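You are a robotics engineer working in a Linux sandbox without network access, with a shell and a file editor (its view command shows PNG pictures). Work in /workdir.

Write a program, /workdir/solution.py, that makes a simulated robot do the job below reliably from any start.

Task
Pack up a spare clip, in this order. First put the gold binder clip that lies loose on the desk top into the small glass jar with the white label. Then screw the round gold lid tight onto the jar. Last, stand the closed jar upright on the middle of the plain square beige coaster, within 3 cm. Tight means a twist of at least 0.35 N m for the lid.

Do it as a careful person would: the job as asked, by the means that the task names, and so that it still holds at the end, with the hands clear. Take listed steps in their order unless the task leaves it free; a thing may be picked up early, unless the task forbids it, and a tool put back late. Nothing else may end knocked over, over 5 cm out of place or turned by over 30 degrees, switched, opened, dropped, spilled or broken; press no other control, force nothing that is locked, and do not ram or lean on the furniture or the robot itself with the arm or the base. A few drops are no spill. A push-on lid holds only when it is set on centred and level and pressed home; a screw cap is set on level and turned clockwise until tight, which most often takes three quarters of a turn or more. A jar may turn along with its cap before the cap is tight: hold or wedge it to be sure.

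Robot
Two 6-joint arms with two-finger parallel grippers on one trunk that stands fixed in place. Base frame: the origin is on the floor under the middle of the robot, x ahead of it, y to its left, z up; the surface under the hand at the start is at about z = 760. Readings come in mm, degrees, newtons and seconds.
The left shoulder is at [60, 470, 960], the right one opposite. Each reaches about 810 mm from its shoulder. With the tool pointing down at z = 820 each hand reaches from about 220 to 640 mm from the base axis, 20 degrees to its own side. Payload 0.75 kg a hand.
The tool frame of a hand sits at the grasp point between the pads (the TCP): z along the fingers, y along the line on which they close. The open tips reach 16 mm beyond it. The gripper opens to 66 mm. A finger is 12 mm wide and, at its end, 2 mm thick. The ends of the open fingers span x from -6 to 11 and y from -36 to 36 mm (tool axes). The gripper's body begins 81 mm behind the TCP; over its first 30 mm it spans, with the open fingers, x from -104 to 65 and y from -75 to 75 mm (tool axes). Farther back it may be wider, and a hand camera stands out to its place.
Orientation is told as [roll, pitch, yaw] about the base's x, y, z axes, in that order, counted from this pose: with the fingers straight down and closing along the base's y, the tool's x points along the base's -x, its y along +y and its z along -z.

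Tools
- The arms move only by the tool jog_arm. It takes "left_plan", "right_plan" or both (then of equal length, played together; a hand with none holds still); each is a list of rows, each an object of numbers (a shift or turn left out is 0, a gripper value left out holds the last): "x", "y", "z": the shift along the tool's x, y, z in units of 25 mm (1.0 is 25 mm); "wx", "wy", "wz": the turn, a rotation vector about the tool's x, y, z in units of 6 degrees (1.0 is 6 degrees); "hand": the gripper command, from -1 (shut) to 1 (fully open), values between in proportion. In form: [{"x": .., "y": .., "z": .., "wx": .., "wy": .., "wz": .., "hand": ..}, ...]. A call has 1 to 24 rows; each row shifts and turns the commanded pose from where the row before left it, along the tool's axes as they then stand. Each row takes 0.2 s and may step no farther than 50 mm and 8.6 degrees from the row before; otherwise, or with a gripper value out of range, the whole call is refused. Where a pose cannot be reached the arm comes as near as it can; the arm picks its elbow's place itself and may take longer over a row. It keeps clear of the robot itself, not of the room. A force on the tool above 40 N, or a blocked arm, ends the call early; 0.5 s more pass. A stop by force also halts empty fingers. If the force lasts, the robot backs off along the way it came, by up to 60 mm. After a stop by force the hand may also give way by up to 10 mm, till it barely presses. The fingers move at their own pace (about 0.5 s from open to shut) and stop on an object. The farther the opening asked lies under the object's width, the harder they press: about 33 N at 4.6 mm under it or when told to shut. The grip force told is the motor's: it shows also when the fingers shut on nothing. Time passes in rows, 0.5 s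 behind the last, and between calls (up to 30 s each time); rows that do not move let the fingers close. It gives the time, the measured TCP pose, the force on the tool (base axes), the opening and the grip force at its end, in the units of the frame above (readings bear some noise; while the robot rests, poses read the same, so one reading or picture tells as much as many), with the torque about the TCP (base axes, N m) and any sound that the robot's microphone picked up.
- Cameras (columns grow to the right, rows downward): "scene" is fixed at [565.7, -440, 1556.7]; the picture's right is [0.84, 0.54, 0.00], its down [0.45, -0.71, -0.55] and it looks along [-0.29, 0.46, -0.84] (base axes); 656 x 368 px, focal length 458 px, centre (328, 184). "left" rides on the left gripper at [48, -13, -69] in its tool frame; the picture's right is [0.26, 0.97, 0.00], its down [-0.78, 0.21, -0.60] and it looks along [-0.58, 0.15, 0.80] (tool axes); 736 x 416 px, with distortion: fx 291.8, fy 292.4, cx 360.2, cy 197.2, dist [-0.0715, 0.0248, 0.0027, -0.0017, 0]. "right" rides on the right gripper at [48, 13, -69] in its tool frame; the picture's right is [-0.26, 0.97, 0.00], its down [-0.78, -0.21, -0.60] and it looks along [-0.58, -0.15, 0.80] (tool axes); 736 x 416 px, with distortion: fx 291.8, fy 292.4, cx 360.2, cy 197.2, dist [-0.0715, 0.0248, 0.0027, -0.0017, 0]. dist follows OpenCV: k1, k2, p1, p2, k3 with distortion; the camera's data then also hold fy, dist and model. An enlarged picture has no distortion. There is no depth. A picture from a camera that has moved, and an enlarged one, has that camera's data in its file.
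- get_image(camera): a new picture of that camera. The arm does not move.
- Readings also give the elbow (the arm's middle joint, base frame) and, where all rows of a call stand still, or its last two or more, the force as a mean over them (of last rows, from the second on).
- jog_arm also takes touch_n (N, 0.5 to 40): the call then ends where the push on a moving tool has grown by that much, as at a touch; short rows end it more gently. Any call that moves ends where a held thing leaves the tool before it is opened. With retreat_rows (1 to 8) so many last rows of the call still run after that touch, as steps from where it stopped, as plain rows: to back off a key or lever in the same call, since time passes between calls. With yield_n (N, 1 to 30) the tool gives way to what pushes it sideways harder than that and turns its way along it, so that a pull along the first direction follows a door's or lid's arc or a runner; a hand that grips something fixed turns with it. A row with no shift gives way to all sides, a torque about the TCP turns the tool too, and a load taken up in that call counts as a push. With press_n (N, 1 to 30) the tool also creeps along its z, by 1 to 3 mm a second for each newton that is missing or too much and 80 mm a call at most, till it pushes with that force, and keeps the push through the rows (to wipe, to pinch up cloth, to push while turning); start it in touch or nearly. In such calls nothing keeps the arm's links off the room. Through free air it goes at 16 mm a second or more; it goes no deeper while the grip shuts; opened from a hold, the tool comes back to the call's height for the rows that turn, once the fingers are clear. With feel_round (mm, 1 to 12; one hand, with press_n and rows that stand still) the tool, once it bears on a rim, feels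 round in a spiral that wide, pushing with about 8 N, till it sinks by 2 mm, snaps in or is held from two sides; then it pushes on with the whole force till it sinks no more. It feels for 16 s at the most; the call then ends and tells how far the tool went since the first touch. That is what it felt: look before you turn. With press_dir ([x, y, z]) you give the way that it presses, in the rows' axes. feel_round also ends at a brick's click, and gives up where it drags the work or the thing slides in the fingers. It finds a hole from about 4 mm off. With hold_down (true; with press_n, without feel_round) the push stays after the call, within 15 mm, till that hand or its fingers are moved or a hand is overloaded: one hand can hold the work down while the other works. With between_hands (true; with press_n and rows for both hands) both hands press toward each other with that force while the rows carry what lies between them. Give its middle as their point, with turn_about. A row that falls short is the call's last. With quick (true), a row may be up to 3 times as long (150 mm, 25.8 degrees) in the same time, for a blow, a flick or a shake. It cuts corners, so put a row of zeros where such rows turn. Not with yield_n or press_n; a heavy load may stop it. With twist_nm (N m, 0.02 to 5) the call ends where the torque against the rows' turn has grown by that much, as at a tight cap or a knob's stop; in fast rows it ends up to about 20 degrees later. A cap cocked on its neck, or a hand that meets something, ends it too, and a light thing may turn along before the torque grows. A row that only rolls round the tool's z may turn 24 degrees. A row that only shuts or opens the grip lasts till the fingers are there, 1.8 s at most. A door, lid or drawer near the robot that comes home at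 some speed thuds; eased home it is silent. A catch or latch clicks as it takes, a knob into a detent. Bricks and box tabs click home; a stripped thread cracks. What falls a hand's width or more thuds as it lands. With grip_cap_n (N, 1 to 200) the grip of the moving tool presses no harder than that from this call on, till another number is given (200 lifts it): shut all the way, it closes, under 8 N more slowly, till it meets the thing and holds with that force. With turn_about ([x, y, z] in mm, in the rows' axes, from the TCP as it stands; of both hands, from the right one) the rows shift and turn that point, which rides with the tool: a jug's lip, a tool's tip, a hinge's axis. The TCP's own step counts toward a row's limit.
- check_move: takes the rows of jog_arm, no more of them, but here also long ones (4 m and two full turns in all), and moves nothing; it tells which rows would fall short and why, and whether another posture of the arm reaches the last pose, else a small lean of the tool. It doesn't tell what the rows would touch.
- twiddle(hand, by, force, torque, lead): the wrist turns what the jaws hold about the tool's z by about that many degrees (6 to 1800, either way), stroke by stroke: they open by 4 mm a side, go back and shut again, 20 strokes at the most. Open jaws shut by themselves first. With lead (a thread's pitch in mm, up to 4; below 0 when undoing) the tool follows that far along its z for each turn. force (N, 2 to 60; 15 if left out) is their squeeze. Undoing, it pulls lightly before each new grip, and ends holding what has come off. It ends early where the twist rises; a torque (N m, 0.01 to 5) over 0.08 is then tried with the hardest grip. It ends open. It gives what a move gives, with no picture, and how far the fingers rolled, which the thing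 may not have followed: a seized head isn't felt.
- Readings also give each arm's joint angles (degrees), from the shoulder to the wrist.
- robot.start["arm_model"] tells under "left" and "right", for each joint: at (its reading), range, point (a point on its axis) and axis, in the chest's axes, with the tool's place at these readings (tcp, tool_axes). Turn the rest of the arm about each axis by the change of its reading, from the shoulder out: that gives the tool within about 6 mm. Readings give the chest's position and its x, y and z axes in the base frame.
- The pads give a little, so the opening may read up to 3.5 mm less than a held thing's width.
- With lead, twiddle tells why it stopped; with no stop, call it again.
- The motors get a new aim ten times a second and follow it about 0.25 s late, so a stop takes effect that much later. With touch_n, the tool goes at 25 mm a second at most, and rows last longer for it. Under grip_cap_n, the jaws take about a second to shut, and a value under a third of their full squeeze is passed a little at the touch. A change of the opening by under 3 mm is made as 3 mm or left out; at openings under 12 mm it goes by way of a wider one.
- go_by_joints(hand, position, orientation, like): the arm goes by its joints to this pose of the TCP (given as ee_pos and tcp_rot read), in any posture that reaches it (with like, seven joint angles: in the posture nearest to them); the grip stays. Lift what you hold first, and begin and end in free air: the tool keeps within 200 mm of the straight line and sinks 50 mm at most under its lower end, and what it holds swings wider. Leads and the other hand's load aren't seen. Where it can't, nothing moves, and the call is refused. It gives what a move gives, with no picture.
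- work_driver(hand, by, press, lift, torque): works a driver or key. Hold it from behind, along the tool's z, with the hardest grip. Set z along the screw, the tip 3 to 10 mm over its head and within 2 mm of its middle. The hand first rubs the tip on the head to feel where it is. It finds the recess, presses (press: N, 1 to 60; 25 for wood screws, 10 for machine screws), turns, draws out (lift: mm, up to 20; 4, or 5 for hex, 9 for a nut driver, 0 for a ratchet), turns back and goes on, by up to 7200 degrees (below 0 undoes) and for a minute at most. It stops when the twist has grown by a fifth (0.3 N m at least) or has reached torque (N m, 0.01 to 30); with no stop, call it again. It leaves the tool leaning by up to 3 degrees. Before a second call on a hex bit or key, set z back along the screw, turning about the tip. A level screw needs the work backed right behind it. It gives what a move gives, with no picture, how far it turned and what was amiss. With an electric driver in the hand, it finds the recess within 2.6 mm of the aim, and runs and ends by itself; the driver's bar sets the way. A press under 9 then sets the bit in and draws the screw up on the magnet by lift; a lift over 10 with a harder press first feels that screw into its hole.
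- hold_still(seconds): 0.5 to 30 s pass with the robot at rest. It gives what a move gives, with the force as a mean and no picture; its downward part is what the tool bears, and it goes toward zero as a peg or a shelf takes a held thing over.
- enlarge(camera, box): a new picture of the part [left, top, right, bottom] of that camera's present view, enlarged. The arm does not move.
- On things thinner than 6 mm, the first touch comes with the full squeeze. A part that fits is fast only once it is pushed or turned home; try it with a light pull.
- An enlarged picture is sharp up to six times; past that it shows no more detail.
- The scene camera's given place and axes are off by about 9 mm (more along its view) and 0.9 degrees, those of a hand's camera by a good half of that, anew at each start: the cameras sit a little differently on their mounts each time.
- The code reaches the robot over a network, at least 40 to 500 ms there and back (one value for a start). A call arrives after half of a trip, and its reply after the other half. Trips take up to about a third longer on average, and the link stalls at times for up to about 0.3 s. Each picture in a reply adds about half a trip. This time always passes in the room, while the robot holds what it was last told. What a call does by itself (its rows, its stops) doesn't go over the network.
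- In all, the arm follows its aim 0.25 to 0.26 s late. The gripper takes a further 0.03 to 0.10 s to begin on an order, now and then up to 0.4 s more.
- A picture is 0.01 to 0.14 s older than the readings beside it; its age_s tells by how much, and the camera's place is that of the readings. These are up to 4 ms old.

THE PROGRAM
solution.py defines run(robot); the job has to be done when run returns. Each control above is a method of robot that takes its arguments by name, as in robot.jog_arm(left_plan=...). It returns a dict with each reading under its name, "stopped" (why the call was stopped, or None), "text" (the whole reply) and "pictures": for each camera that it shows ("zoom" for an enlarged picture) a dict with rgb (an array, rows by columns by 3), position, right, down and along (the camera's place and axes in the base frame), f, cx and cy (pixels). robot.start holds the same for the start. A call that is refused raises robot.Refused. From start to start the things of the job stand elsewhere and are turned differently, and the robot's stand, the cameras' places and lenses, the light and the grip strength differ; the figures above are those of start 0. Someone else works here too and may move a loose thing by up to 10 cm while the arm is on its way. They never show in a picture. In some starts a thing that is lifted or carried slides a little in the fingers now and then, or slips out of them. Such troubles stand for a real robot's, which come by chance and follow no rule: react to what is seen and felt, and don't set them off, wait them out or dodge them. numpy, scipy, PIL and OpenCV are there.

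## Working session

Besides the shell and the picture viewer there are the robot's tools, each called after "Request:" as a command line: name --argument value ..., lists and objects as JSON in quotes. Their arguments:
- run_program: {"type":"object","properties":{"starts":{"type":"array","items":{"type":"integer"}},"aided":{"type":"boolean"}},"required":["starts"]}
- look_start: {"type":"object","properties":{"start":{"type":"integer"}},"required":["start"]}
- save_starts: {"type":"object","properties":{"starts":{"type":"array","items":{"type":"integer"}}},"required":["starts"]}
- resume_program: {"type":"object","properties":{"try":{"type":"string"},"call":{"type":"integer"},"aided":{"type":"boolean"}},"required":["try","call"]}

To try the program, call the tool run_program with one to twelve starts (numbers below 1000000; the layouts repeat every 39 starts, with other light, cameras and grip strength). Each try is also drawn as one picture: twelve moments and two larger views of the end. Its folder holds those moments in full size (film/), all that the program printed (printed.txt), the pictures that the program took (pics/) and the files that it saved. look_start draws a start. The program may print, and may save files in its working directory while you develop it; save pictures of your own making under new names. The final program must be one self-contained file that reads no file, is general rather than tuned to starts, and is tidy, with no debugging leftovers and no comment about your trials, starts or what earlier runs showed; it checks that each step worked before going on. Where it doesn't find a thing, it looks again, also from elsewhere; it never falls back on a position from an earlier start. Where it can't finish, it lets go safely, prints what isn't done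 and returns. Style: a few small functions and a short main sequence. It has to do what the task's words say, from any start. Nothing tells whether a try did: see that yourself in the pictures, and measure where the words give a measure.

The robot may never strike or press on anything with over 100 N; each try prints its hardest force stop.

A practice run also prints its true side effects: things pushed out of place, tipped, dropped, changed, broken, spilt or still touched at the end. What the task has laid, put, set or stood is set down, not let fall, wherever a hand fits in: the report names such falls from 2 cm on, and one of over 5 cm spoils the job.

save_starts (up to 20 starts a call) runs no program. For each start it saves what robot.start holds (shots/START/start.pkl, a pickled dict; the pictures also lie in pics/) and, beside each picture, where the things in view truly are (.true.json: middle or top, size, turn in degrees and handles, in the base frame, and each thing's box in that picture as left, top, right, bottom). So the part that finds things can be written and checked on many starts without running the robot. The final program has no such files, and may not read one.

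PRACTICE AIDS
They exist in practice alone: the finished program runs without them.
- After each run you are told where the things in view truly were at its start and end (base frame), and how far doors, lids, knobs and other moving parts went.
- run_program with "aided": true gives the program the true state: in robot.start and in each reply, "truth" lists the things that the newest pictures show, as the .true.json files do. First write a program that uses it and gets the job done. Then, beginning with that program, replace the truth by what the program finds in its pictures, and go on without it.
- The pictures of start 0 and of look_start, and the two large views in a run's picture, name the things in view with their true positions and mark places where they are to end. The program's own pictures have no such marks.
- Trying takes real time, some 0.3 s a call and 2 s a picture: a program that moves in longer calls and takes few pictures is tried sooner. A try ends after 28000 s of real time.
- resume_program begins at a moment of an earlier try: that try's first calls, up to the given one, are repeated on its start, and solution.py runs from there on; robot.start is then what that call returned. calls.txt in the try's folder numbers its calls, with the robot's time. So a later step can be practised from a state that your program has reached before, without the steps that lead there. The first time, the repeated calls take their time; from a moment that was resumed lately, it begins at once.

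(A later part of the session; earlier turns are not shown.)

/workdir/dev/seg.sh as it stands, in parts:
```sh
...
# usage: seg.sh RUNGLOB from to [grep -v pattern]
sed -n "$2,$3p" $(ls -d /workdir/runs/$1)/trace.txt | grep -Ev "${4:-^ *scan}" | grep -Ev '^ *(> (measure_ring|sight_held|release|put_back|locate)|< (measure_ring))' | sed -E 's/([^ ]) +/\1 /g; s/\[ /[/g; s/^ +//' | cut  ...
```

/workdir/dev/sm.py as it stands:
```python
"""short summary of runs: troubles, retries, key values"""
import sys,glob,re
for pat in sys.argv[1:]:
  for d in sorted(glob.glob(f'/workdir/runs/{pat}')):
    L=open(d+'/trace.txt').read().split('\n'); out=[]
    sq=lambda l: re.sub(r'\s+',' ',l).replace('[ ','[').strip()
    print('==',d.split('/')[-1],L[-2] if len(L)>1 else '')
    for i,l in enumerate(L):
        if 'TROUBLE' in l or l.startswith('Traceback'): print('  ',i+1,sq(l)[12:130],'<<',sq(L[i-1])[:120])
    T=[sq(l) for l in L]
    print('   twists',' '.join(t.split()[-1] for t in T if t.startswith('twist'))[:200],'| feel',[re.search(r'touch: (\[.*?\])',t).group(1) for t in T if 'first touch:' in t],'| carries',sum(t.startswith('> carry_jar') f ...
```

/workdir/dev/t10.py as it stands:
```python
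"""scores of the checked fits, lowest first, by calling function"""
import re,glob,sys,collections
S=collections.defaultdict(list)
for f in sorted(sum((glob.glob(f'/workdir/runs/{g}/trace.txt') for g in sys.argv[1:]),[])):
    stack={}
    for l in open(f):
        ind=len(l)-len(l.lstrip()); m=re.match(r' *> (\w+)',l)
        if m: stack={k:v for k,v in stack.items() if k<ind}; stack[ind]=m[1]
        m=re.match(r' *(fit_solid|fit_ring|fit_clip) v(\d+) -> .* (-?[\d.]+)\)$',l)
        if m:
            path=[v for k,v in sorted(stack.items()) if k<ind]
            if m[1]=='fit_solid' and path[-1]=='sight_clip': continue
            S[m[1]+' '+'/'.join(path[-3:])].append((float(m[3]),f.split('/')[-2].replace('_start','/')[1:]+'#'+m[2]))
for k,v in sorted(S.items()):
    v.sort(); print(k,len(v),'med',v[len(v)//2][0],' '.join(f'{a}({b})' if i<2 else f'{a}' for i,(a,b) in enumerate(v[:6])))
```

Request:
run_program --starts '[2044,2046,2047,2048,2050,2051,2052,2053,2056,2057,2058,2059]' --aided true

```text
start 2044: the program ran to its end; ended at 409 s after 242 calls; force stops 0; side effects: none; picture: runs/034_start2044/film.png
truly, at the start (base frame, mm): binder clip middle [325.0, -118.0, 768.0], turned 175.0 degrees; bead jar top [328.0, 47.0, 764.0], turned -74.0 degrees; clip jar middle [328.0, 47.0, 804.0], turned -74.0 degrees; chipboard blank middle [425.0, -218.0, 762.0], turned 45.0 degrees; lid middle [470.0, 140.0, 767.0], turned -90.0 degrees; rubber stamp middle [540.0, 260.0, 792.0], turned -90.0 degrees; washi tape roll middle [550.0, -220.0, 767.0], turned -90.0 degrees; chipboard divider middle [615.0, 116.0, 761.0], turned -88.0 degrees; chipboard divider middle [615.0, 6.0, 761.0], turned -90.0 degrees; ink pad lid middle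 [540.0, 360.0, 776.0], turned -90.0 degrees; ink pad middle [540.0, 360.0, 768.0], turned -90.0 degrees; chipboard divider middle [615.0, -104.0, 761.0], turned -92.0 degrees; day planner pad middle [665.0, 300.0, 764.0], turned -90.0 degrees
truly, at the end (base frame, mm): binder clip middle [421.0, -203.0, 780.0], turned -98.0 degrees; bead jar top [426.0, -208.0, 768.0], turned -73.0 degrees; clip jar middle [426.0, -208.0, 808.0], turned -73.0 degrees; chipboard blank middle [425.0, -218.0, 762.0], turned 45.0 degrees; lid middle [426.0, -208.0, 848.0], turned -24.0 degrees; ink pad lid middle [540.0, 360.0, 776.0], turned -90.0 degrees; ink pad middle [540.0, 360.0, 768.0], turned -90.0 degrees; rubber stamp middle [540.0, 260.0, 792.0], turned -90.0 degrees; ink pad lid middle [540.0, 470.0, 776.0], turned -90.0 degrees; washi tape roll middle [550.0, -220.0, 767.0], turned -90.0 degrees; sponge middle [495.0, 645.0, 776.0]
truly, parts that move: embosser button slides from 0 (shut) to 7 (open) mm: -0 at the start, -0 to -0 on the way, -0 at the end; hutch drawer slides from 0 (shut) to 164 (open) mm: 0 at the start, 0 to 0 on the way, 0 at the end
The lid is tightened to 0.59 N m.
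The jar stands 8 mm from the coaster's middle.
Done.

start 2046: the program ran to its end; ended at 453 s after 273 calls; force stops 0; side effects: none; picture: runs/034_start2046/film.png
truly, at the start (base frame, mm): binder clip middle [301.0, -98.0, 768.0], turned 66.0 degrees; bead jar top [365.0, 99.0, 764.0], turned -166.0 degrees; clip jar middle [365.0, 99.0, 804.0], turned -166.0 degrees; chipboard blank middle [431.0, -190.0, 762.0], turned -175.0 degrees; lid middle [470.0, 140.0, 767.0], turned -90.0 degrees; rubber stamp middle [540.0, 260.0, 792.0], turned -90.0 degrees; washi tape roll middle [550.0, -220.0, 767.0], turned -90.0 degrees; ink pad lid middle [540.0, 360.0, 776.0], turned -90.0 degrees; ink pad middle [540.0, 360.0, 768.0], turned -90.0 degrees; chipboard divider middle [615.0, -104.0, 761.0], turned -92.0 degrees; chipboard divider middle [615.0, 6.0, 761.0], turned -90.0 degrees; chipboard divider middle [615.0, 116.0, 761.0], turned -88.0 degrees; ink pad lid middle [540.0, 470.0, 776.0], turned -90.0 degrees; day planner pad middle [665.0, 300.0, 764.0], turned -90.0 degrees; ink pad middle [540.0, 470.0, 768.0], turned -90.0 degrees
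truly, at the end (base frame, mm): binder clip middle [445.0, -185.0, 783.0], turned 171.0 degrees; bead jar top [437.0, -190.0, 768.0], turned -163.0 degrees; clip jar middle [437.0, -190.0, 808.0], turned -163.0 degrees; chipboard blank middle [431.0, -190.0, 762.0], turned -175.0 degrees; lid middle [437.0, -190.0, 848.0], turned -20.0 degrees; ink pad lid middle [540.0, 360.0, 776.0], turned -90.0 degrees; ink pad middle [540.0, 360.0, 768.0], turned -90.0 degrees; rubber stamp middle [540.0, 260.0, 792.0], turned -90.0 degrees; ink pad lid middle [540.0, 470.0, 776.0], turned -90.0 degrees; ink pad middle [540.0, 470.0, 768.0], turned -90.0 degrees; washi tape roll middle [550.0, -220.0, 767.0], turned -90.0 degrees; ink blending tool middle [540.0, 560.0, 795.0], turned -90.0 degrees; paint brush middle [280.0, 700.0, 764.0], turned -90.0 degrees; sponge middle [495.0, 645.0, 776.0]
truly, parts that move: hutch drawer slides from 0 (shut) to 164 (open) mm: 0 at the start, 0 to 0 on the way, 0 at the end
The lid is tightened to 0.50 N m.
Retreating: the right arm was stopped: stopped in row 5 (right hand): the held thing left the tool; the commanded pose is now the measured one
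The jar stands 1 mm from the coaster's middle.
Done.

start 2047: the program ran to its end; ended at 479 s after 242 calls; force stops 0; side effects: none; picture: runs/034_start2047/film.png
truly, at the start (base frame, mm): binder clip middle [255.0, -80.0, 768.0], turned 15.0 degrees; bead jar top [334.0, 41.0, 764.0], turned -71.0 degrees; clip jar middle [334.0, 41.0, 804.0], turned -71.0 degrees; chipboard blank middle [403.0, -90.0, 762.0], turned -172.0 degrees; washi tape roll middle [550.0, -220.0, 767.0], turned -90.0 degrees; lid middle [470.0, 140.0, 767.0], turned -90.0 degrees; chipboard divider middle [615.0, -104.0, 761.0], turned -92.0 degrees; chipboard divider middle [615.0, 6.0, 761.0], turned -90.0 degrees; rubber stamp middle [540.0, 260.0, 792.0], turned -90.0 degrees
truly, at the end (base frame, mm): binder clip middle [395.0, -88.0, 783.0], turned 51.0 degrees; bead jar top [404.0, -93.0, 768.0], turned -72.0 degrees; clip jar middle [404.0, -93.0, 808.0], turned -72.0 degrees; chipboard blank middle [403.0, -90.0, 762.0], turned -172.0 degrees; lid middle [404.0, -93.0, 848.0], turned -38.0 degrees; ink pad lid middle [540.0, 360.0, 776.0], turned -90.0 degrees; rubber stamp middle [540.0, 260.0, 792.0], turned -90.0 degrees; ink pad middle [540.0, 360.0, 768.0], turned -90.0 degrees; ink pad lid middle [540.0, 470.0, 776.0], turned -90.0 degrees; washi tape roll middle [550.0, -220.0, 767.0], turned -90.0 degrees; ink pad middle [540.0, 470.0, 768.0], turned -90.0 degrees; ink blending tool middle [540.0, 560.0, 795.0], turned -90.0 degrees; paint brush middle [280.0, 700.0, 764.0], turned -90.0 degrees
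The lid is tightened to 0.49 N m.
The jar stands 2 mm from the coaster's middle.
Done.

start 2048: the program ran to its end; ended at 441 s after 256 calls; force stops 0; side effects: none; picture: runs/034_start2048/film.png
truly, at the start (base frame, mm): binder clip middle [511.0, -67.0, 768.0], turned -73.0 degrees; bead jar top [485.0, 57.0, 764.0], turned 128.0 degrees; clip jar middle [485.0, 57.0, 804.0], turned 128.0 degrees; chipboard blank middle [395.0, -141.0, 762.0], turned 163.0 degrees; lid middle [470.0, 140.0, 767.0], turned -90.0 degrees; washi tape roll middle [550.0, -220.0, 767.0], turned -90.0 degrees; chipboard divider middle [615.0, -104.0, 761.0], turned -92.0 degrees; rubber stamp middle [540.0, 260.0, 792.0], turned -90.0 degrees; chipboard divider middle [615.0, 6.0, 761.0], turned -90.0 degrees; chipboard divider middle [615.0, 116.0, 761.0], turned -88.0 degrees; ink pad lid middle [540.0, 360.0, 776.0], turned -90.0 degrees; ink pad middle [540.0, 360.0, 768.0], turned -90.0 degrees
truly, at the end (base frame, mm): binder clip middle [404.0, -140.0, 783.0], turned -128.0 degrees; bead jar top [401.0, -145.0, 768.0], turned 128.0 degrees; clip jar middle [401.0, -145.0, 808.0], turned 128.0 degrees; chipboard blank middle [395.0, -141.0, 762.0], turned 163.0 degrees; lid middle [401.0, -145.0, 848.0], turned -23.0 degrees; ink pad lid middle [540.0, 360.0, 776.0], turned -90.0 degrees; ink pad middle [540.0, 360.0, 768.0], turned -90.0 degrees; rubber stamp middle [540.0, 260.0, 792.0], turned -90.0 degrees; ink pad lid middle [540.0, 470.0, 776.0], turned -90.0 degrees; ink pad middle [540.0, 470.0, 768.0], turned -90.0 degrees; washi tape roll middle [550.0, -220.0, 767.0], turned -90.0 degrees; ink blending tool middle [540.0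, 560.0, 795.0], turned -90.0 degrees; paint brush middle [280.0, 700.0, 764.0], turned -90.0 degrees; sponge middle [495.0, 645.0, 776.0]
truly, parts that move: hutch drawer slides from 0 (shut) to 164 (open) mm: 0 at the start, 0 to 0 on the way, 0 at the end; stapler arm turns from 0 (shut) to 9 (open) degrees: -0 at the start, -0 to -0 on the way, -0 at the end
The lid is tightened to 0.47 N m.
The jar stands 6 mm from the coaster's middle.
Done.

start 2050: the program ran to its end; ended at 399 s after 245 calls; force stops 0; side effects: none; picture: runs/034_start2050/film.png
truly, at the start (base frame, mm): binder clip middle [338.0, -107.0, 768.0], turned 79.0 degrees; bead jar top [361.0, 96.0, 764.0], turned 78.0 degrees; clip jar middle [361.0, 96.0, 804.0], turned 78.0 degrees; chipboard blank middle [440.0, -165.0, 762.0], turned 69.0 degrees; lid middle [470.0, 140.0, 767.0], turned -90.0 degrees; rubber stamp middle [540.0, 260.0, 792.0], turned -90.0 degrees; washi tape roll middle [550.0, -220.0, 767.0], turned -90.0 degrees; ink pad lid middle [540.0, 360.0, 776.0], turned -90.0 degrees
truly, at the end (base frame, mm): binder clip middle [443.0, -155.0, 783.0], turned 13.0 degrees; bead jar top [444.0, -161.0, 768.0], turned 78.0 degrees; clip jar middle [444.0, -161.0, 808.0], turned 78.0 degrees; chipboard blank middle [440.0, -165.0, 762.0], turned 69.0 degrees; lid middle [444.0, -161.0, 848.0], turned -23.0 degrees; ink pad lid middle [540.0, 360.0, 776.0], turned -90.0 degrees; ink pad middle [540.0, 360.0, 768.0], turned -90.0 degrees; rubber stamp middle [540.0, 260.0, 792.0], turned -90.0 degrees; ink pad lid middle [540.0, 470.0, 776.0], turned -90.0 degrees; ink pad middle [540.0, 470.0, 768.0], turned -90.0 degrees; washi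 tape roll middle [550.0, -220.0, 767.0], turned -90.0 degrees; ink blending tool middle [540.0, 560.0, 795.0], turned -90.0 degrees; paint brush middle [280.0, 700.0, 764.0], turned -90.0 degrees; sponge middle [495.0, 645.0, 776.0]
truly, parts that move: hutch drawer slides from 0 (shut) to 164 (open) mm: 0 at the start, 0 to 0 on the way, 0 at the end
The lid is tightened to 0.58 N m.
The jar stands 4 mm from the coaster's middle.
Done.

start 2051: the program ran to its end; ended at 435 s after 281 calls; force stops 0; side effects: none; picture: runs/034_start2051/film.png
truly, at the start (base frame, mm): binder clip middle [335.0, 112.0, 768.0], turned -149.0 degrees; bead jar top [390.0, 32.0, 764.0], turned -60.0 degrees; clip jar middle [390.0, 32.0, 804.0], turned -60.0 degrees; chipboard blank middle [408.0, -199.0, 762.0], turned 25.0 degrees; lid middle [470.0, 140.0, 767.0], turned -90.0 degrees; rubber stamp middle [540.0, 260.0, 792.0], turned -90.0 degrees; washi tape roll middle [550.0, -220.0, 767.0], turned -90.0 degrees; chipboard divider middle [615.0, 116.0, 761.0], turned -88.0 degrees; ink pad lid middle [540.0, 360.0, 776.0], turned -90.0 degrees; ink pad middle [540.0, 360.0, 768.0], turned -90.0 degrees; chipboard divider middle [615.0, -104.0, 761.0], turned -92.0 degrees; chipboard divider middle [615.0, 6.0, 761.0], turned -90.0 degrees; day planner pad middle [665.0, 300.0, 764.0], turned -90.0 degrees; ink pad lid middle [540.0, 470.0, 776.0], turned -90.0 degrees
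truly, at the end (base frame, mm): binder clip middle [407.0, -196.0, 783.0], turned -18.0 degrees; bead jar top [409.0, -195.0, 768.0], turned -61.0 degrees; clip jar middle [409.0, -195.0, 808.0], turned -61.0 degrees; chipboard blank middle [408.0, -199.0, 762.0], turned 25.0 degrees; lid middle [409.0, -195.0, 848.0], turned -22.0 degrees; ink pad lid middle [540.0, 360.0, 776.0], turned -90.0 degrees; ink pad middle [540.0, 360.0, 768.0], turned -90.0 degrees; rubber stamp middle [540.0, 260.0, 792.0], turned -90.0 degrees; ink pad lid middle [540.0, 470.0, 776.0], turned -90.0 degrees; washi tape roll middle [550.0, -220.0, 767.0], turned -90.0 degrees; ink blending tool middle [540.0, 560.0, 795.0], turned -90.0 degrees; paint brush middle [280.0, 700.0, 764.0], turned -90.0 degrees; sponge middle [495.0, 645.0, 776.0]
The lid is tightened to 0.46 N m.
The jar stands 4 mm from the coaster's middle.
Done.

start 2052: the program ran to its end; ended at 423 s after 278 calls; force stops 0; side effects: none; picture: runs/034_start2052/film.png
truly, at the start (base frame, mm): binder clip middle [297.0, -89.0, 768.0], turned 34.0 degrees; bead jar top [350.0, -12.0, 764.0], turned 9.0 degrees; clip jar middle [350.0, -12.0, 804.0], turned 9.0 degrees; chipboard blank middle [455.0, -90.0, 762.0], turned 88.0 degrees; lid middle [470.0, 140.0, 767.0], turned -90.0 degrees; washi tape roll middle [550.0, -220.0, 767.0], turned -90.0 degrees; chipboard divider middle [615.0, -104.0, 761.0], turned -92.0 degrees; rubber stamp middle [540.0, 260.0, 792.0], turned -90.0 degrees; chipboard divider middle [615.0, 6.0, 761.0], turned -90.0 degrees
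truly, at the end (base frame, mm): binder clip middle [450.0, -95.0, 783.0], turned -33.0 degrees; bead jar top [449.0, -90.0, 768.0], turned 10.0 degrees; clip jar middle [449.0, -90.0, 808.0], turned 10.0 degrees; chipboard blank middle [455.0, -90.0, 762.0], turned 88.0 degrees; lid middle [449.0, -90.0, 848.0], turned -25.0 degrees; ink pad lid middle [540.0, 360.0, 776.0], turned -90.0 degrees; ink pad middle [540.0, 360.0, 768.0], turned -90.0 degrees; rubber stamp middle [540.0, 260.0, 792.0], turned -90.0 degrees; ink pad lid middle [540.0, 470.0, 776.0], turned -90.0 degrees; washi tape roll middle [550.0, -220.0, 767.0], turned -90.0 degrees; ink pad middle [540.0, 470.0, 768.0], turned -90.0 degrees; ink blending tool middle [540.0, 560.0, 795.0], turned -90.0 degrees; paint brush middle [280.0, 700.0, 764.0], turned -90.0 degrees; sponge middle [495.0, 645.0, 776.0]
truly, parts that move: hutch drawer slides from 0 (shut) to 164 (open) mm: 0 at the start, 0 to 0 on the way, 0 at the end
Retreating: the jar is not where it was
The lid is tightened to 0.46 N m.
The jar stands 7 mm from the coaster's middle.
Done.

start 2053: the program ran to its end; ended at 504 s after 255 calls; force stops 0; side effects: none; picture: runs/034_start2053/film.png
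truly, at the start (base frame, mm): binder clip middle [374.0, -70.0, 768.0], turned -146.0 degrees; bead jar top [458.0, -42.0, 764.0], turned -151.0 degrees; clip jar middle [458.0, -42.0, 804.0], turned -151.0 degrees; chipboard blank middle [453.0, -158.0, 762.0], turned -95.0 degrees; washi tape roll middle [600.0, -170.0, 767.0], turned -90.0 degrees; lid middle [520.0, 190.0, 767.0], turned -90.0 degrees; chipboard divider middle [665.0, -54.0, 761.0], turned -92.0 degrees; artificial succulent middle [745.0, -353.0, 827.0], turned -90.0 degrees; rubber stamp middle [590.0, 310.0, 792.0], turned -90.0 degrees; chipboard divider middle [665.0, 56.0, 761.0], turned -90.0 degrees; chipboard divider middle [665.0, 166.0, 761.0], turned -88.0 degrees; embosser button middle [773.0, -427.0, 801.0], slid to -0.0 (shut 0.0, open 7.0)
truly, at the end (base frame, mm): binder clip middle [451.0, -153.0, 783.0], turned 6.0 degrees; bead jar top [456.0, -161.0, 768.0], turned -152.0 degrees; clip jar middle [456.0, -161.0, 808.0], turned -152.0 degrees; chipboard blank middle [453.0, -158.0, 762.0], turned -95.0 degrees; lid middle [456.0, -161.0, 848.0], turned -33.0 degrees; rubber stamp middle [590.0, 310.0, 792.0], turned -90.0 degrees; ink pad lid middle [590.0, 410.0, 776.0], turned -90.0 degrees; ink pad lid middle [590.0, 520.0, 776.0], turned -90.0 degrees; washi tape roll middle [600.0, -170.0, 767.0], turned -90.0 degrees
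truly, parts that move: embosser button slides from 0 (shut) to 7 (open) mm: -0 at the start, -0 to -0 on the way, -0 at the end; hutch drawer slides from 0 (shut) to 164 (open) mm: 0 at the start, 0 to 0 on the way, 0 at the end
The lid is tightened to 0.49 N m.
The jar stands 1 mm from the coaster's middle.
Done.

start 2056: the program ran to its end; ended at 485 s after 278 calls; force stops 0; side effects: none; picture: runs/034_start2056/film.png
truly, at the start (base frame, mm): binder clip middle [408.0, 8.0, 768.0], turned -149.0 degrees; bead jar top [469.0, 109.0, 764.0], turned -176.0 degrees; clip jar middle [469.0, 109.0, 804.0], turned -176.0 degrees; chipboard blank middle [389.0, -126.0, 762.0], turned 29.0 degrees; lid middle [470.0, 190.0, 767.0], turned -90.0 degrees; rubber stamp middle [540.0, 310.0, 792.0], turned -90.0 degrees; washi tape roll middle [550.0, -170.0, 767.0], turned -90.0 degrees; chipboard divider middle [615.0, 166.0, 761.0], turned -88.0 degrees; ink pad lid middle [540.0, 410.0, 776.0], turned -90.0 degrees; chipboard divider middle [615.0, 56.0, 761.0], turned -90.0 degrees; ink pad middle [540.0, 410.0, 768.0], turned -90.0 degrees
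truly, at the end (base frame, mm): binder clip middle [389.0, -134.0, 783.0], turned -9.0 degrees; bead jar top [392.0, -135.0, 768.0], turned -177.0 degrees; clip jar middle [392.0, -135.0, 808.0], turned -177.0 degrees; chipboard blank middle [389.0, -126.0, 762.0], turned 29.0 degrees; lid middle [392.0, -135.0, 848.0], turned -27.0 degrees; rubber stamp middle [540.0, 310.0, 792.0], turned -90.0 degrees; ink pad lid middle [540.0, 410.0, 776.0], turned -90.0 degrees; ink pad middle [540.0, 410.0, 768.0], turned -90.0 degrees; washi tape roll middle [550.0, -170.0, 767.0], turned -90.0 degrees
truly, parts that move: hutch drawer slides from 0 (shut) to 164 (open) mm: 0 at the start, 0 to 0 on the way, 0 at the end
The lid is tightened to 0.47 N m.
The jar stands 7 mm from the coaster's middle.
Done.

start 2057: the program ran to its end; ended at 444 s after 293 calls; force stops 0; side effects: none; picture: runs/034_start2057/film.png
truly, at the start (base frame, mm): binder clip middle [486.0, -25.0, 768.0], turned -104.0 degrees; bead jar top [380.0, 121.0, 764.0], turned 175.0 degrees; clip jar middle [380.0, 121.0, 804.0], turned 175.0 degrees; chipboard blank middle [403.0, -108.0, 762.0], turned -114.0 degrees; lid middle [470.0, 190.0, 767.0], turned -90.0 degrees; rubber stamp middle [540.0, 310.0, 792.0], turned -90.0 degrees; washi tape roll middle [550.0, -170.0, 767.0], turned -90.0 degrees; chipboard divider middle [615.0, -54.0, 761.0], turned -92.0 degrees; ink pad lid middle [540.0, 410.0, 776.0], turned -90.0 degrees; ink pad middle [540.0, 410.0, 768.0], turned -90.0 degrees; chipboard divider middle [615.0, 166.0, 761.0], turned -88.0 degrees; chipboard divider middle [615.0, 56.0, 761.0], turned -90.0 degrees; day planner pad middle [665.0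, 350.0, 764.0], turned -90.0 degrees
truly, at the end (base frame, mm): binder clip middle [401.0, -112.0, 776.0], turned -59.0 degrees; bead jar top [404.0, -110.0, 768.0], turned 167.0 degrees; clip jar middle [404.0, -110.0, 808.0], turned 167.0 degrees; chipboard blank middle [403.0, -108.0, 762.0], turned -114.0 degrees; lid middle [404.0, -110.0, 848.0], turned -50.0 degrees; rubber stamp middle [540.0, 310.0, 792.0], turned -90.0 degrees; ink pad lid middle [540.0, 410.0, 776.0], turned -90.0 degrees; ink pad middle [540.0, 410.0, 768.0], turned -90.0 degrees; washi tape roll middle [550.0, -170.0, 767.0], turned -90.0 degrees
truly, parts that move: hutch drawer slides from 0 (shut) to 164 (open) mm: 0 at the start, 0 to 0 on the way, 0 at the end
The lid is tightened to 0.39 N m.
The jar stands 2 mm from the coaster's middle.
Done.

start 2058: the program ran to its end; ended at 396 s after 263 calls; force stops 0; side effects: none; picture: runs/034_start2058/film.png
truly, at the start (base frame, mm): binder clip middle [318.0, 55.0, 768.0], turned -93.0 degrees; bead jar top [387.0, 30.0, 764.0], turned 15.0 degrees; clip jar middle [387.0, 30.0, 804.0], turned 15.0 degrees; chipboard blank middle [362.0, -224.0, 762.0], turned -42.0 degrees; lid middle [470.0, 90.0, 767.0], turned -90.0 degrees; washi tape roll middle [550.0, -270.0, 767.0], turned -90.0 degrees; rubber stamp middle [540.0, 210.0, 792.0], turned -90.0 degrees; chipboard divider middle [615.0, -154.0, 761.0], turned -92.0 degrees; ink pad lid middle [540.0, 310.0, 776.0], turned -90.0 degrees; ink pad middle [540.0, 310.0, 768.0], turned -90.0 degrees; chipboard divider middle [615.0, -44.0, 761.0], turned -90.0 degrees; chipboard divider middle [615.0, 66.0, 761.0], turned -88.0 degrees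; ink pad lid middle [540.0, 420.0, 776.0], turned -90.0 degrees; ink pad middle [540.0, 420.0, 768.0], turned -90.0 degrees; day planner pad middle [665.0, 250.0, 764.0], turned -90.0 degrees
truly, at the end (base frame, mm): binder clip middle [362.0, -223.0, 776.0], turned 63.0 degrees; bead jar top [362.0, -223.0, 768.0], turned 16.0 degrees; clip jar middle [362.0, -223.0, 808.0], turned 16.0 degrees; chipboard blank middle [362.0, -224.0, 762.0], turned -42.0 degrees; lid middle [362.0, -223.0, 848.0], turned -21.0 degrees; ink pad lid middle [540.0, 310.0, 776.0], turned -90.0 degrees; ink pad middle [540.0, 310.0, 768.0], turned -90.0 degrees; ink pad lid middle [540.0, 420.0, 776.0], turned -90.0 degrees; ink pad middle [540.0, 420.0, 768.0], turned -90.0 degrees; washi tape roll middle [550.0, -270.0, 767.0], turned -90.0 degrees; rubber stamp middle [540.0, 210.0, 792.0], turned -90.0 degrees; ink blending tool middle [540.0, 510.0, 795.0], turned -90.0 degrees; paint brush middle [280.0, 650.0, 764.0], turned -90.0 degrees; sponge middle [495.0, 595.0, 776.0]
The lid is tightened to 0.45 N m.
The jar stands 2 mm from the coaster's middle.
Done.

start 2059: the program ran to its end; ended at 384 s after 241 calls; force stops 0; side effects: none; picture: runs/034_start2059/film.png
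truly, at the start (base frame, mm): binder clip middle [444.0, -93.0, 768.0], turned -81.0 degrees; bead jar top [381.0, 31.0, 764.0], turned -167.0 degrees; clip jar middle [381.0, 31.0, 804.0], turned -167.0 degrees; chipboard blank middle [452.0, -188.0, 762.0], turned 67.0 degrees; lid middle [470.0, 90.0, 767.0], turned -90.0 degrees; rubber stamp middle [540.0, 210.0, 792.0], turned -90.0 degrees; washi tape roll middle [550.0, -270.0, 767.0], turned -90.0 degrees; ink pad lid middle [540.0, 310.0, 776.0], turned -90.0 degrees; chipboard divider middle [615.0, -154.0, 761.0], turned -92.0 degrees; ink pad middle [540.0, 310.0, 768.0], turned -90.0 degrees; chipboard divider middle [615.0, 66.0, 761.0], turned -88.0 degrees; chipboard divider middle [615.0, -44.0, 761.0], turned -90.0 degrees; ink pad lid middle [540.0, 420.0, 776.0], turned -90.0 degrees; day planner pad middle [665.0, 250.0, 764.0], turned -90.0 degrees
truly, at the end (base frame, mm): binder clip middle [456.0, -183.0, 776.0], turned -174.0 degrees; bead jar top [457.0, -185.0, 768.0], turned -168.0 degrees; clip jar middle [457.0, -185.0, 808.0], turned -168.0 degrees; chipboard blank middle [452.0, -188.0, 762.0], turned 67.0 degrees; lid middle [457.0, -185.0, 848.0], turned -25.0 degrees; ink pad lid middle [540.0, 310.0, 776.0], turned -90.0 degrees; ink pad middle [540.0, 310.0, 768.0], turned -90.0 degrees; ink pad lid middle [540.0, 420.0, 776.0], turned -90.0 degrees; washi tape roll middle [550.0, -270.0, 767.0], turned -90.0 degrees; rubber stamp middle [540.0, 210.0, 792.0], turned -90.0 degrees; paint brush middle [280.0, 650.0, 764.0], turned -90.0 degrees; sponge middle [495.0, 595.0, 776.0]
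truly, parts that move: hutch drawer slides from 0 (shut) to 164 (open) mm: 0 at the start, 0 to 0 on the way, 0 at the end
The lid is tightened to 0.47 N m.
The jar stands 1 mm from the coaster's middle.
Done.
```

```bash
cd /workdir && cp dev/main.py solution.py && python3 dev/sm.py '034*' | grep -v '^==\|twists' | cut -c1-220; cd dev; python3 t10.py '034*' | cut -c1-130
```

```text
   476 carry_jar the right arm was stopped: stopped in row 5 (right hand): the held thing left the tool; the commanded pose i << TRUE lid [366, 90, 844] -21 0
   110 measure_ring the jar is not where it was << fit_ring v48 -> ([347. -26.3 829.6] n[0. 0.4] 0.00)
fit_clip put_clip_in_jar/pick_clip/sight_clip 12 med 0.9 0.82(34/2053#79) 0.85(34/2051#78) 0.87 0.89 0.89 0.9
fit_clip put_clip_in_jar/sight_clip 13 med 0.91 0.83(34/2051#31) 0.84(34/2053#32) 0.84 0.89 0.9 0.91
fit_ring carry_jar/sight_ring/measure_ring 20 med 0.82 0.0(34/2052#48) 0.74(34/2051#131) 0.74 0.75 0.75 0.77
fit_ring close_jar/hold_jar/measure_ring 36 med 0.52 0.36(34/2057#142) 0.39(34/2056#156) 0.42 0.42 0.43 0.44
fit_ring lower_clip/bring_to_mouth/sight_mouth 12 med 0.67 0.58(34/2044#87) 0.58(34/2047#82) 0.59 0.6 0.6 0.65
fit_ring put_clip_in_jar/clip_shows_in_jar 24 med 0.87 0.57(34/2044#102) 0.63(34/2044#98) 0.71 0.75 0.75 0.79
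fit_ring put_clip_in_jar/lower_clip/sight_mouth 12 med 0.44 0.34(34/2044#89) 0.37(34/2051#103) 0.39 0.42 0.42 0.43
fit_ring put_clip_in_jar/sight_ring/measure_ring 24 med 0.87 0.76(34/2059#54) 0.8(34/2044#55) 0.8 0.81 0.83 0.84
fit_ring seat_lid/bring_to_mouth/sight_mouth 12 med 0.3 0.21(34/2053#166) 0.25(34/2048#167) 0.25 0.26 0.26 0.27
fit_ring seat_lid/sight_ring/measure_ring 24 med 0.72 0.59(34/2053#147) 0.6(34/2044#133) 0.6 0.63 0.63 0.64
fit_ring sight_jar/sight_ring/measure_ring 48 med 0.8 0.65(34/2050#115) 0.68(34/2059#111) 0.7 0.71 0.72 0.73
fit_solid close_jar/screw_lid/sight_lid 24 med 0.94 0.91(34/2057#189) 0.92(34/2051#200) 0.92 0.92 0.93 0.93
fit_solid lower_clip/bring_to_mouth/sight_held 12 med 0.92 0.53(34/2044#86) 0.9(34/2051#100) 0.91 0.91 0.91 0.92
fit_solid put_clip_in_jar/pick_clip 24 med 0.9 0.8(34/2057#89) 0.84(34/2057#87) 0.85 0.85 0.85 0.87
fit_solid put_clip_in_jar/pick_clip/sight_held 12 med 0.92 0.85(34/2056#93) 0.89(34/2051#93) 0.9 0.9 0.91 0.91
fit_solid seat_lid/bring_to_mouth/sight_held 12 med 0.88 0.82(34/2047#145) 0.83(34/2053#165) 0.83 0.85 0.87 0.87
fit_solid seat_lid/pick_lid/sight_lid 36 med 0.97 0.87(34/2044#140) 0.91(34/2044#142) 0.91 0.91 0.94 0.95
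fit_solid stand_jar_on_coaster/carry_jar/sight_lid 26 med 0.86 0.8(34/2046#253) 0.82(34/2046#251) 0.84 0.84 0.84 0.84
fit_solid stand_jar_on_coaster/sight_closed_jar 25 med 0.86 0.8(34/2046#218) 0.82(34/2046#244) 0.82 0.83 0.83 0.83
```

```bash
cd /workdir; python3 dev/sm.py '034*' | grep twists | cut -c1-200; f=runs/034_start2057/trace.txt; n=$(grep -n "> screw_lid" $f | cut -d: -f1); sed -n "$n,+135p" $f | grep -E "twist|TRUE (lid|clip)|press_n|> tighten|hand:-1" | sed -E 's/([^ ]) +/\1 /g; s/^ +//; s/\[ /[/g' | awk '/^#/{sub(/\[[^]]*\] \[[^]]*\] \[[^]]*\]/,"");print substr($0,1,110);next}{printf "%s; ",$0} /twist L/{print ""}' | cut -c1-220
```

```text
   twists 0.07 0.16 0.24 0.47 0.49 0.56 0.75 | feel [] | carries 1
   twists 0.13 0.13 0.21 0.46 0.63 | feel ['[-2.2, 3.1, -7.8]'] | carries 2
   twists 0.12 0.08 0.34 0.46 0.50 0.52 0.57 0.55 0.62 | feel [] | carries 1
   twists 0.11 0.09 0.25 0.51 0.56 0.60 | feel ['[0.2, -0.4, -6.5]'] | carries 2
   twists 0.11 0.09 0.27 0.46 0.54 0.54 0.71 | feel ['[-0.8, 1.3, -9.5]'] | carries 1
   twists 0.06 0.04 0.17 0.41 0.46 0.47 0.50 0.59 | feel [] | carries 3
   twists 0.13 0.14 0.15 0.42 0.58 0.60 | feel [] | carries 3
   twists 0.04 0.10 0.18 0.44 0.62 | feel [] | carries 2
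   twists 0.08 0.09 0.34 0.57 0.54 0.55 0.60 | feel [] | carries 3
   twists 0.12 0.06 0.35 0.15 0.47 0.44 0.49 0.52 0.46 0.36 0.38 0.38 0.40 0.42 0.41 0.45 0.52 0.46 0.56 | feel [] | carries 2
   twists 0.03 0.12 0.15 0.40 0.50 0.52 0.58 | feel [] | carries 2
   twists 0.10 0.09 0.34 0.56 0.60 | feel ['[-4.8, 3.6, -8.7]'] | carries 1
TRUE lid [352, 39, 847] -131 0; #193 291.90 l 1 {hand:-1.00}  [0.34, 0.32, -0.01] w 45.9 25.1
TRUE clip jar [352, 38, 804] 175 0; TRUE lid [352, 38, 847] -131 0; #194 295.50 l 15 {press_n:4 twist_nm:0.30}  [0.71, 0.42, 0.1] w 45.9 25.1
TRUE clip jar [353, 38, 804] 175 0; TRUE lid [353, 38, 846] 140 0; twist L -> 0.12; 
TRUE clip jar [352, 38, 804] 175 0; TRUE lid [352, 38, 846] 140 0; #201 307.60 l 1 {hand:-1.00}  [0.36, 0.17, -0.02] w 46.4 25.0
TRUE clip jar [353, 38, 804] 174 0; TRUE lid [353, 38, 846] 140 0; #202 311.90 l 15 {press_n:4 twist_nm:0.30}  [0.1, -0.08, 0.09] w 46.4 25.0
TRUE clip jar [354, 37, 804] 174 0; TRUE lid [354, 37, 845] 50 0; twist L -> 0.06; 
TRUE clip jar [354, 37, 804] 175 0; TRUE clip jar [354, 38, 804] 175 0; TRUE lid [354, 38, 845] 50 0; TRUE lid [354, 37, 845] 50 0; #209 324.10 l 1 {hand:-1.00}  [-0.15, -0.1, 0.05] w 45.8 24.2
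TRUE clip jar [354, 37, 804] 174 0; #210 328.50 l 15 {press_n:4 twist_nm:0.30}  [0.01, -0.15, 0.4] w 45.9 25.2
TRUE clip jar [355, 37, 804] 174 0; TRUE lid [355, 37, 844] -38 0; twist L -> 0.35; 
#216 338.70 l 1 {hand:-1.00}  [0.05, 0.16, -0.01] w 46.2 24.9
TRUE clip jar [354, 37, 804] 174 0; TRUE lid [354, 37, 844] -38 0; #217 339.80 l 15 {press_n:4 twist_nm:0.30}  [-0.05, -0.08, -0.44] w 46.0 24.2 stopped in row 3 (left): the tor
TRUE clip jar [355, 37, 804] 174 0; TRUE lid [355, 37, 844] -40 0; #222 345.90 l 1 {hand:-1.00}  [0.39, 0.07, -0.02] w 46.4 25.0
TRUE clip jar [354, 38, 804] 174 0; TRUE lid [354, 37, 844] -40 0; > tighten L 0.17; twist L -> 0.15; 
twist L -> 0.47; 
TRUE lid [354, 37, 844] -41 0; twist L -> 0.44; 
TRUE lid [354, 37, 844] -42 0; TRUE clip jar [354, 37, 804] 174 0; twist L -> 0.49; 
TRUE lid [354, 37, 844] -43 0; twist L -> 0.52; 
TRUE clip jar [354, 37, 804] 173 0; TRUE lid [354, 37, 844] -44 0; twist L -> 0.46; 
TRUE clip jar [354, 36, 804] 172 0; TRUE lid [354, 36, 844] -46 0; TRUE clip jar [354, 36, 804] 171 0; twist L -> 0.36; 
TRUE lid [354, 36, 844] -47 0; twist L -> 0.38; 
TRUE clip jar [354, 36, 804] 170 0; TRUE lid [354, 36, 844] -48 0; twist L -> 0.38; 
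TRUE clip jar [354, 36, 804] 169 0; TRUE lid [354, 36, 844] -49 0; twist L -> 0.40; 
```

```bash
cd /workdir && diff solution.py dev/main.py && cp dev/main.py dev/main_035.py && grep -n "open(\|import " solution.py && python3 -c "
S=[3006,3046,3088,3129,3169,3213,3258,3302,3342,3387,3427,3467]; print([(s,s%39) for s in S])"
```

```text
5:from collections import namedtuple
7:import cv2
8:import numpy as np
9:from scipy import ndimage
10:from scipy.optimize import least_squares, lsq_linear
11:from scipy.spatial.transform import Rotation
[(3006, 3), (3046, 4), (3088, 7), (3129, 9), (3169, 10), (3213, 15), (3258, 21), (3302, 26), (3342, 27), (3387, 33), (3427, 34), (3467, 35)]
```

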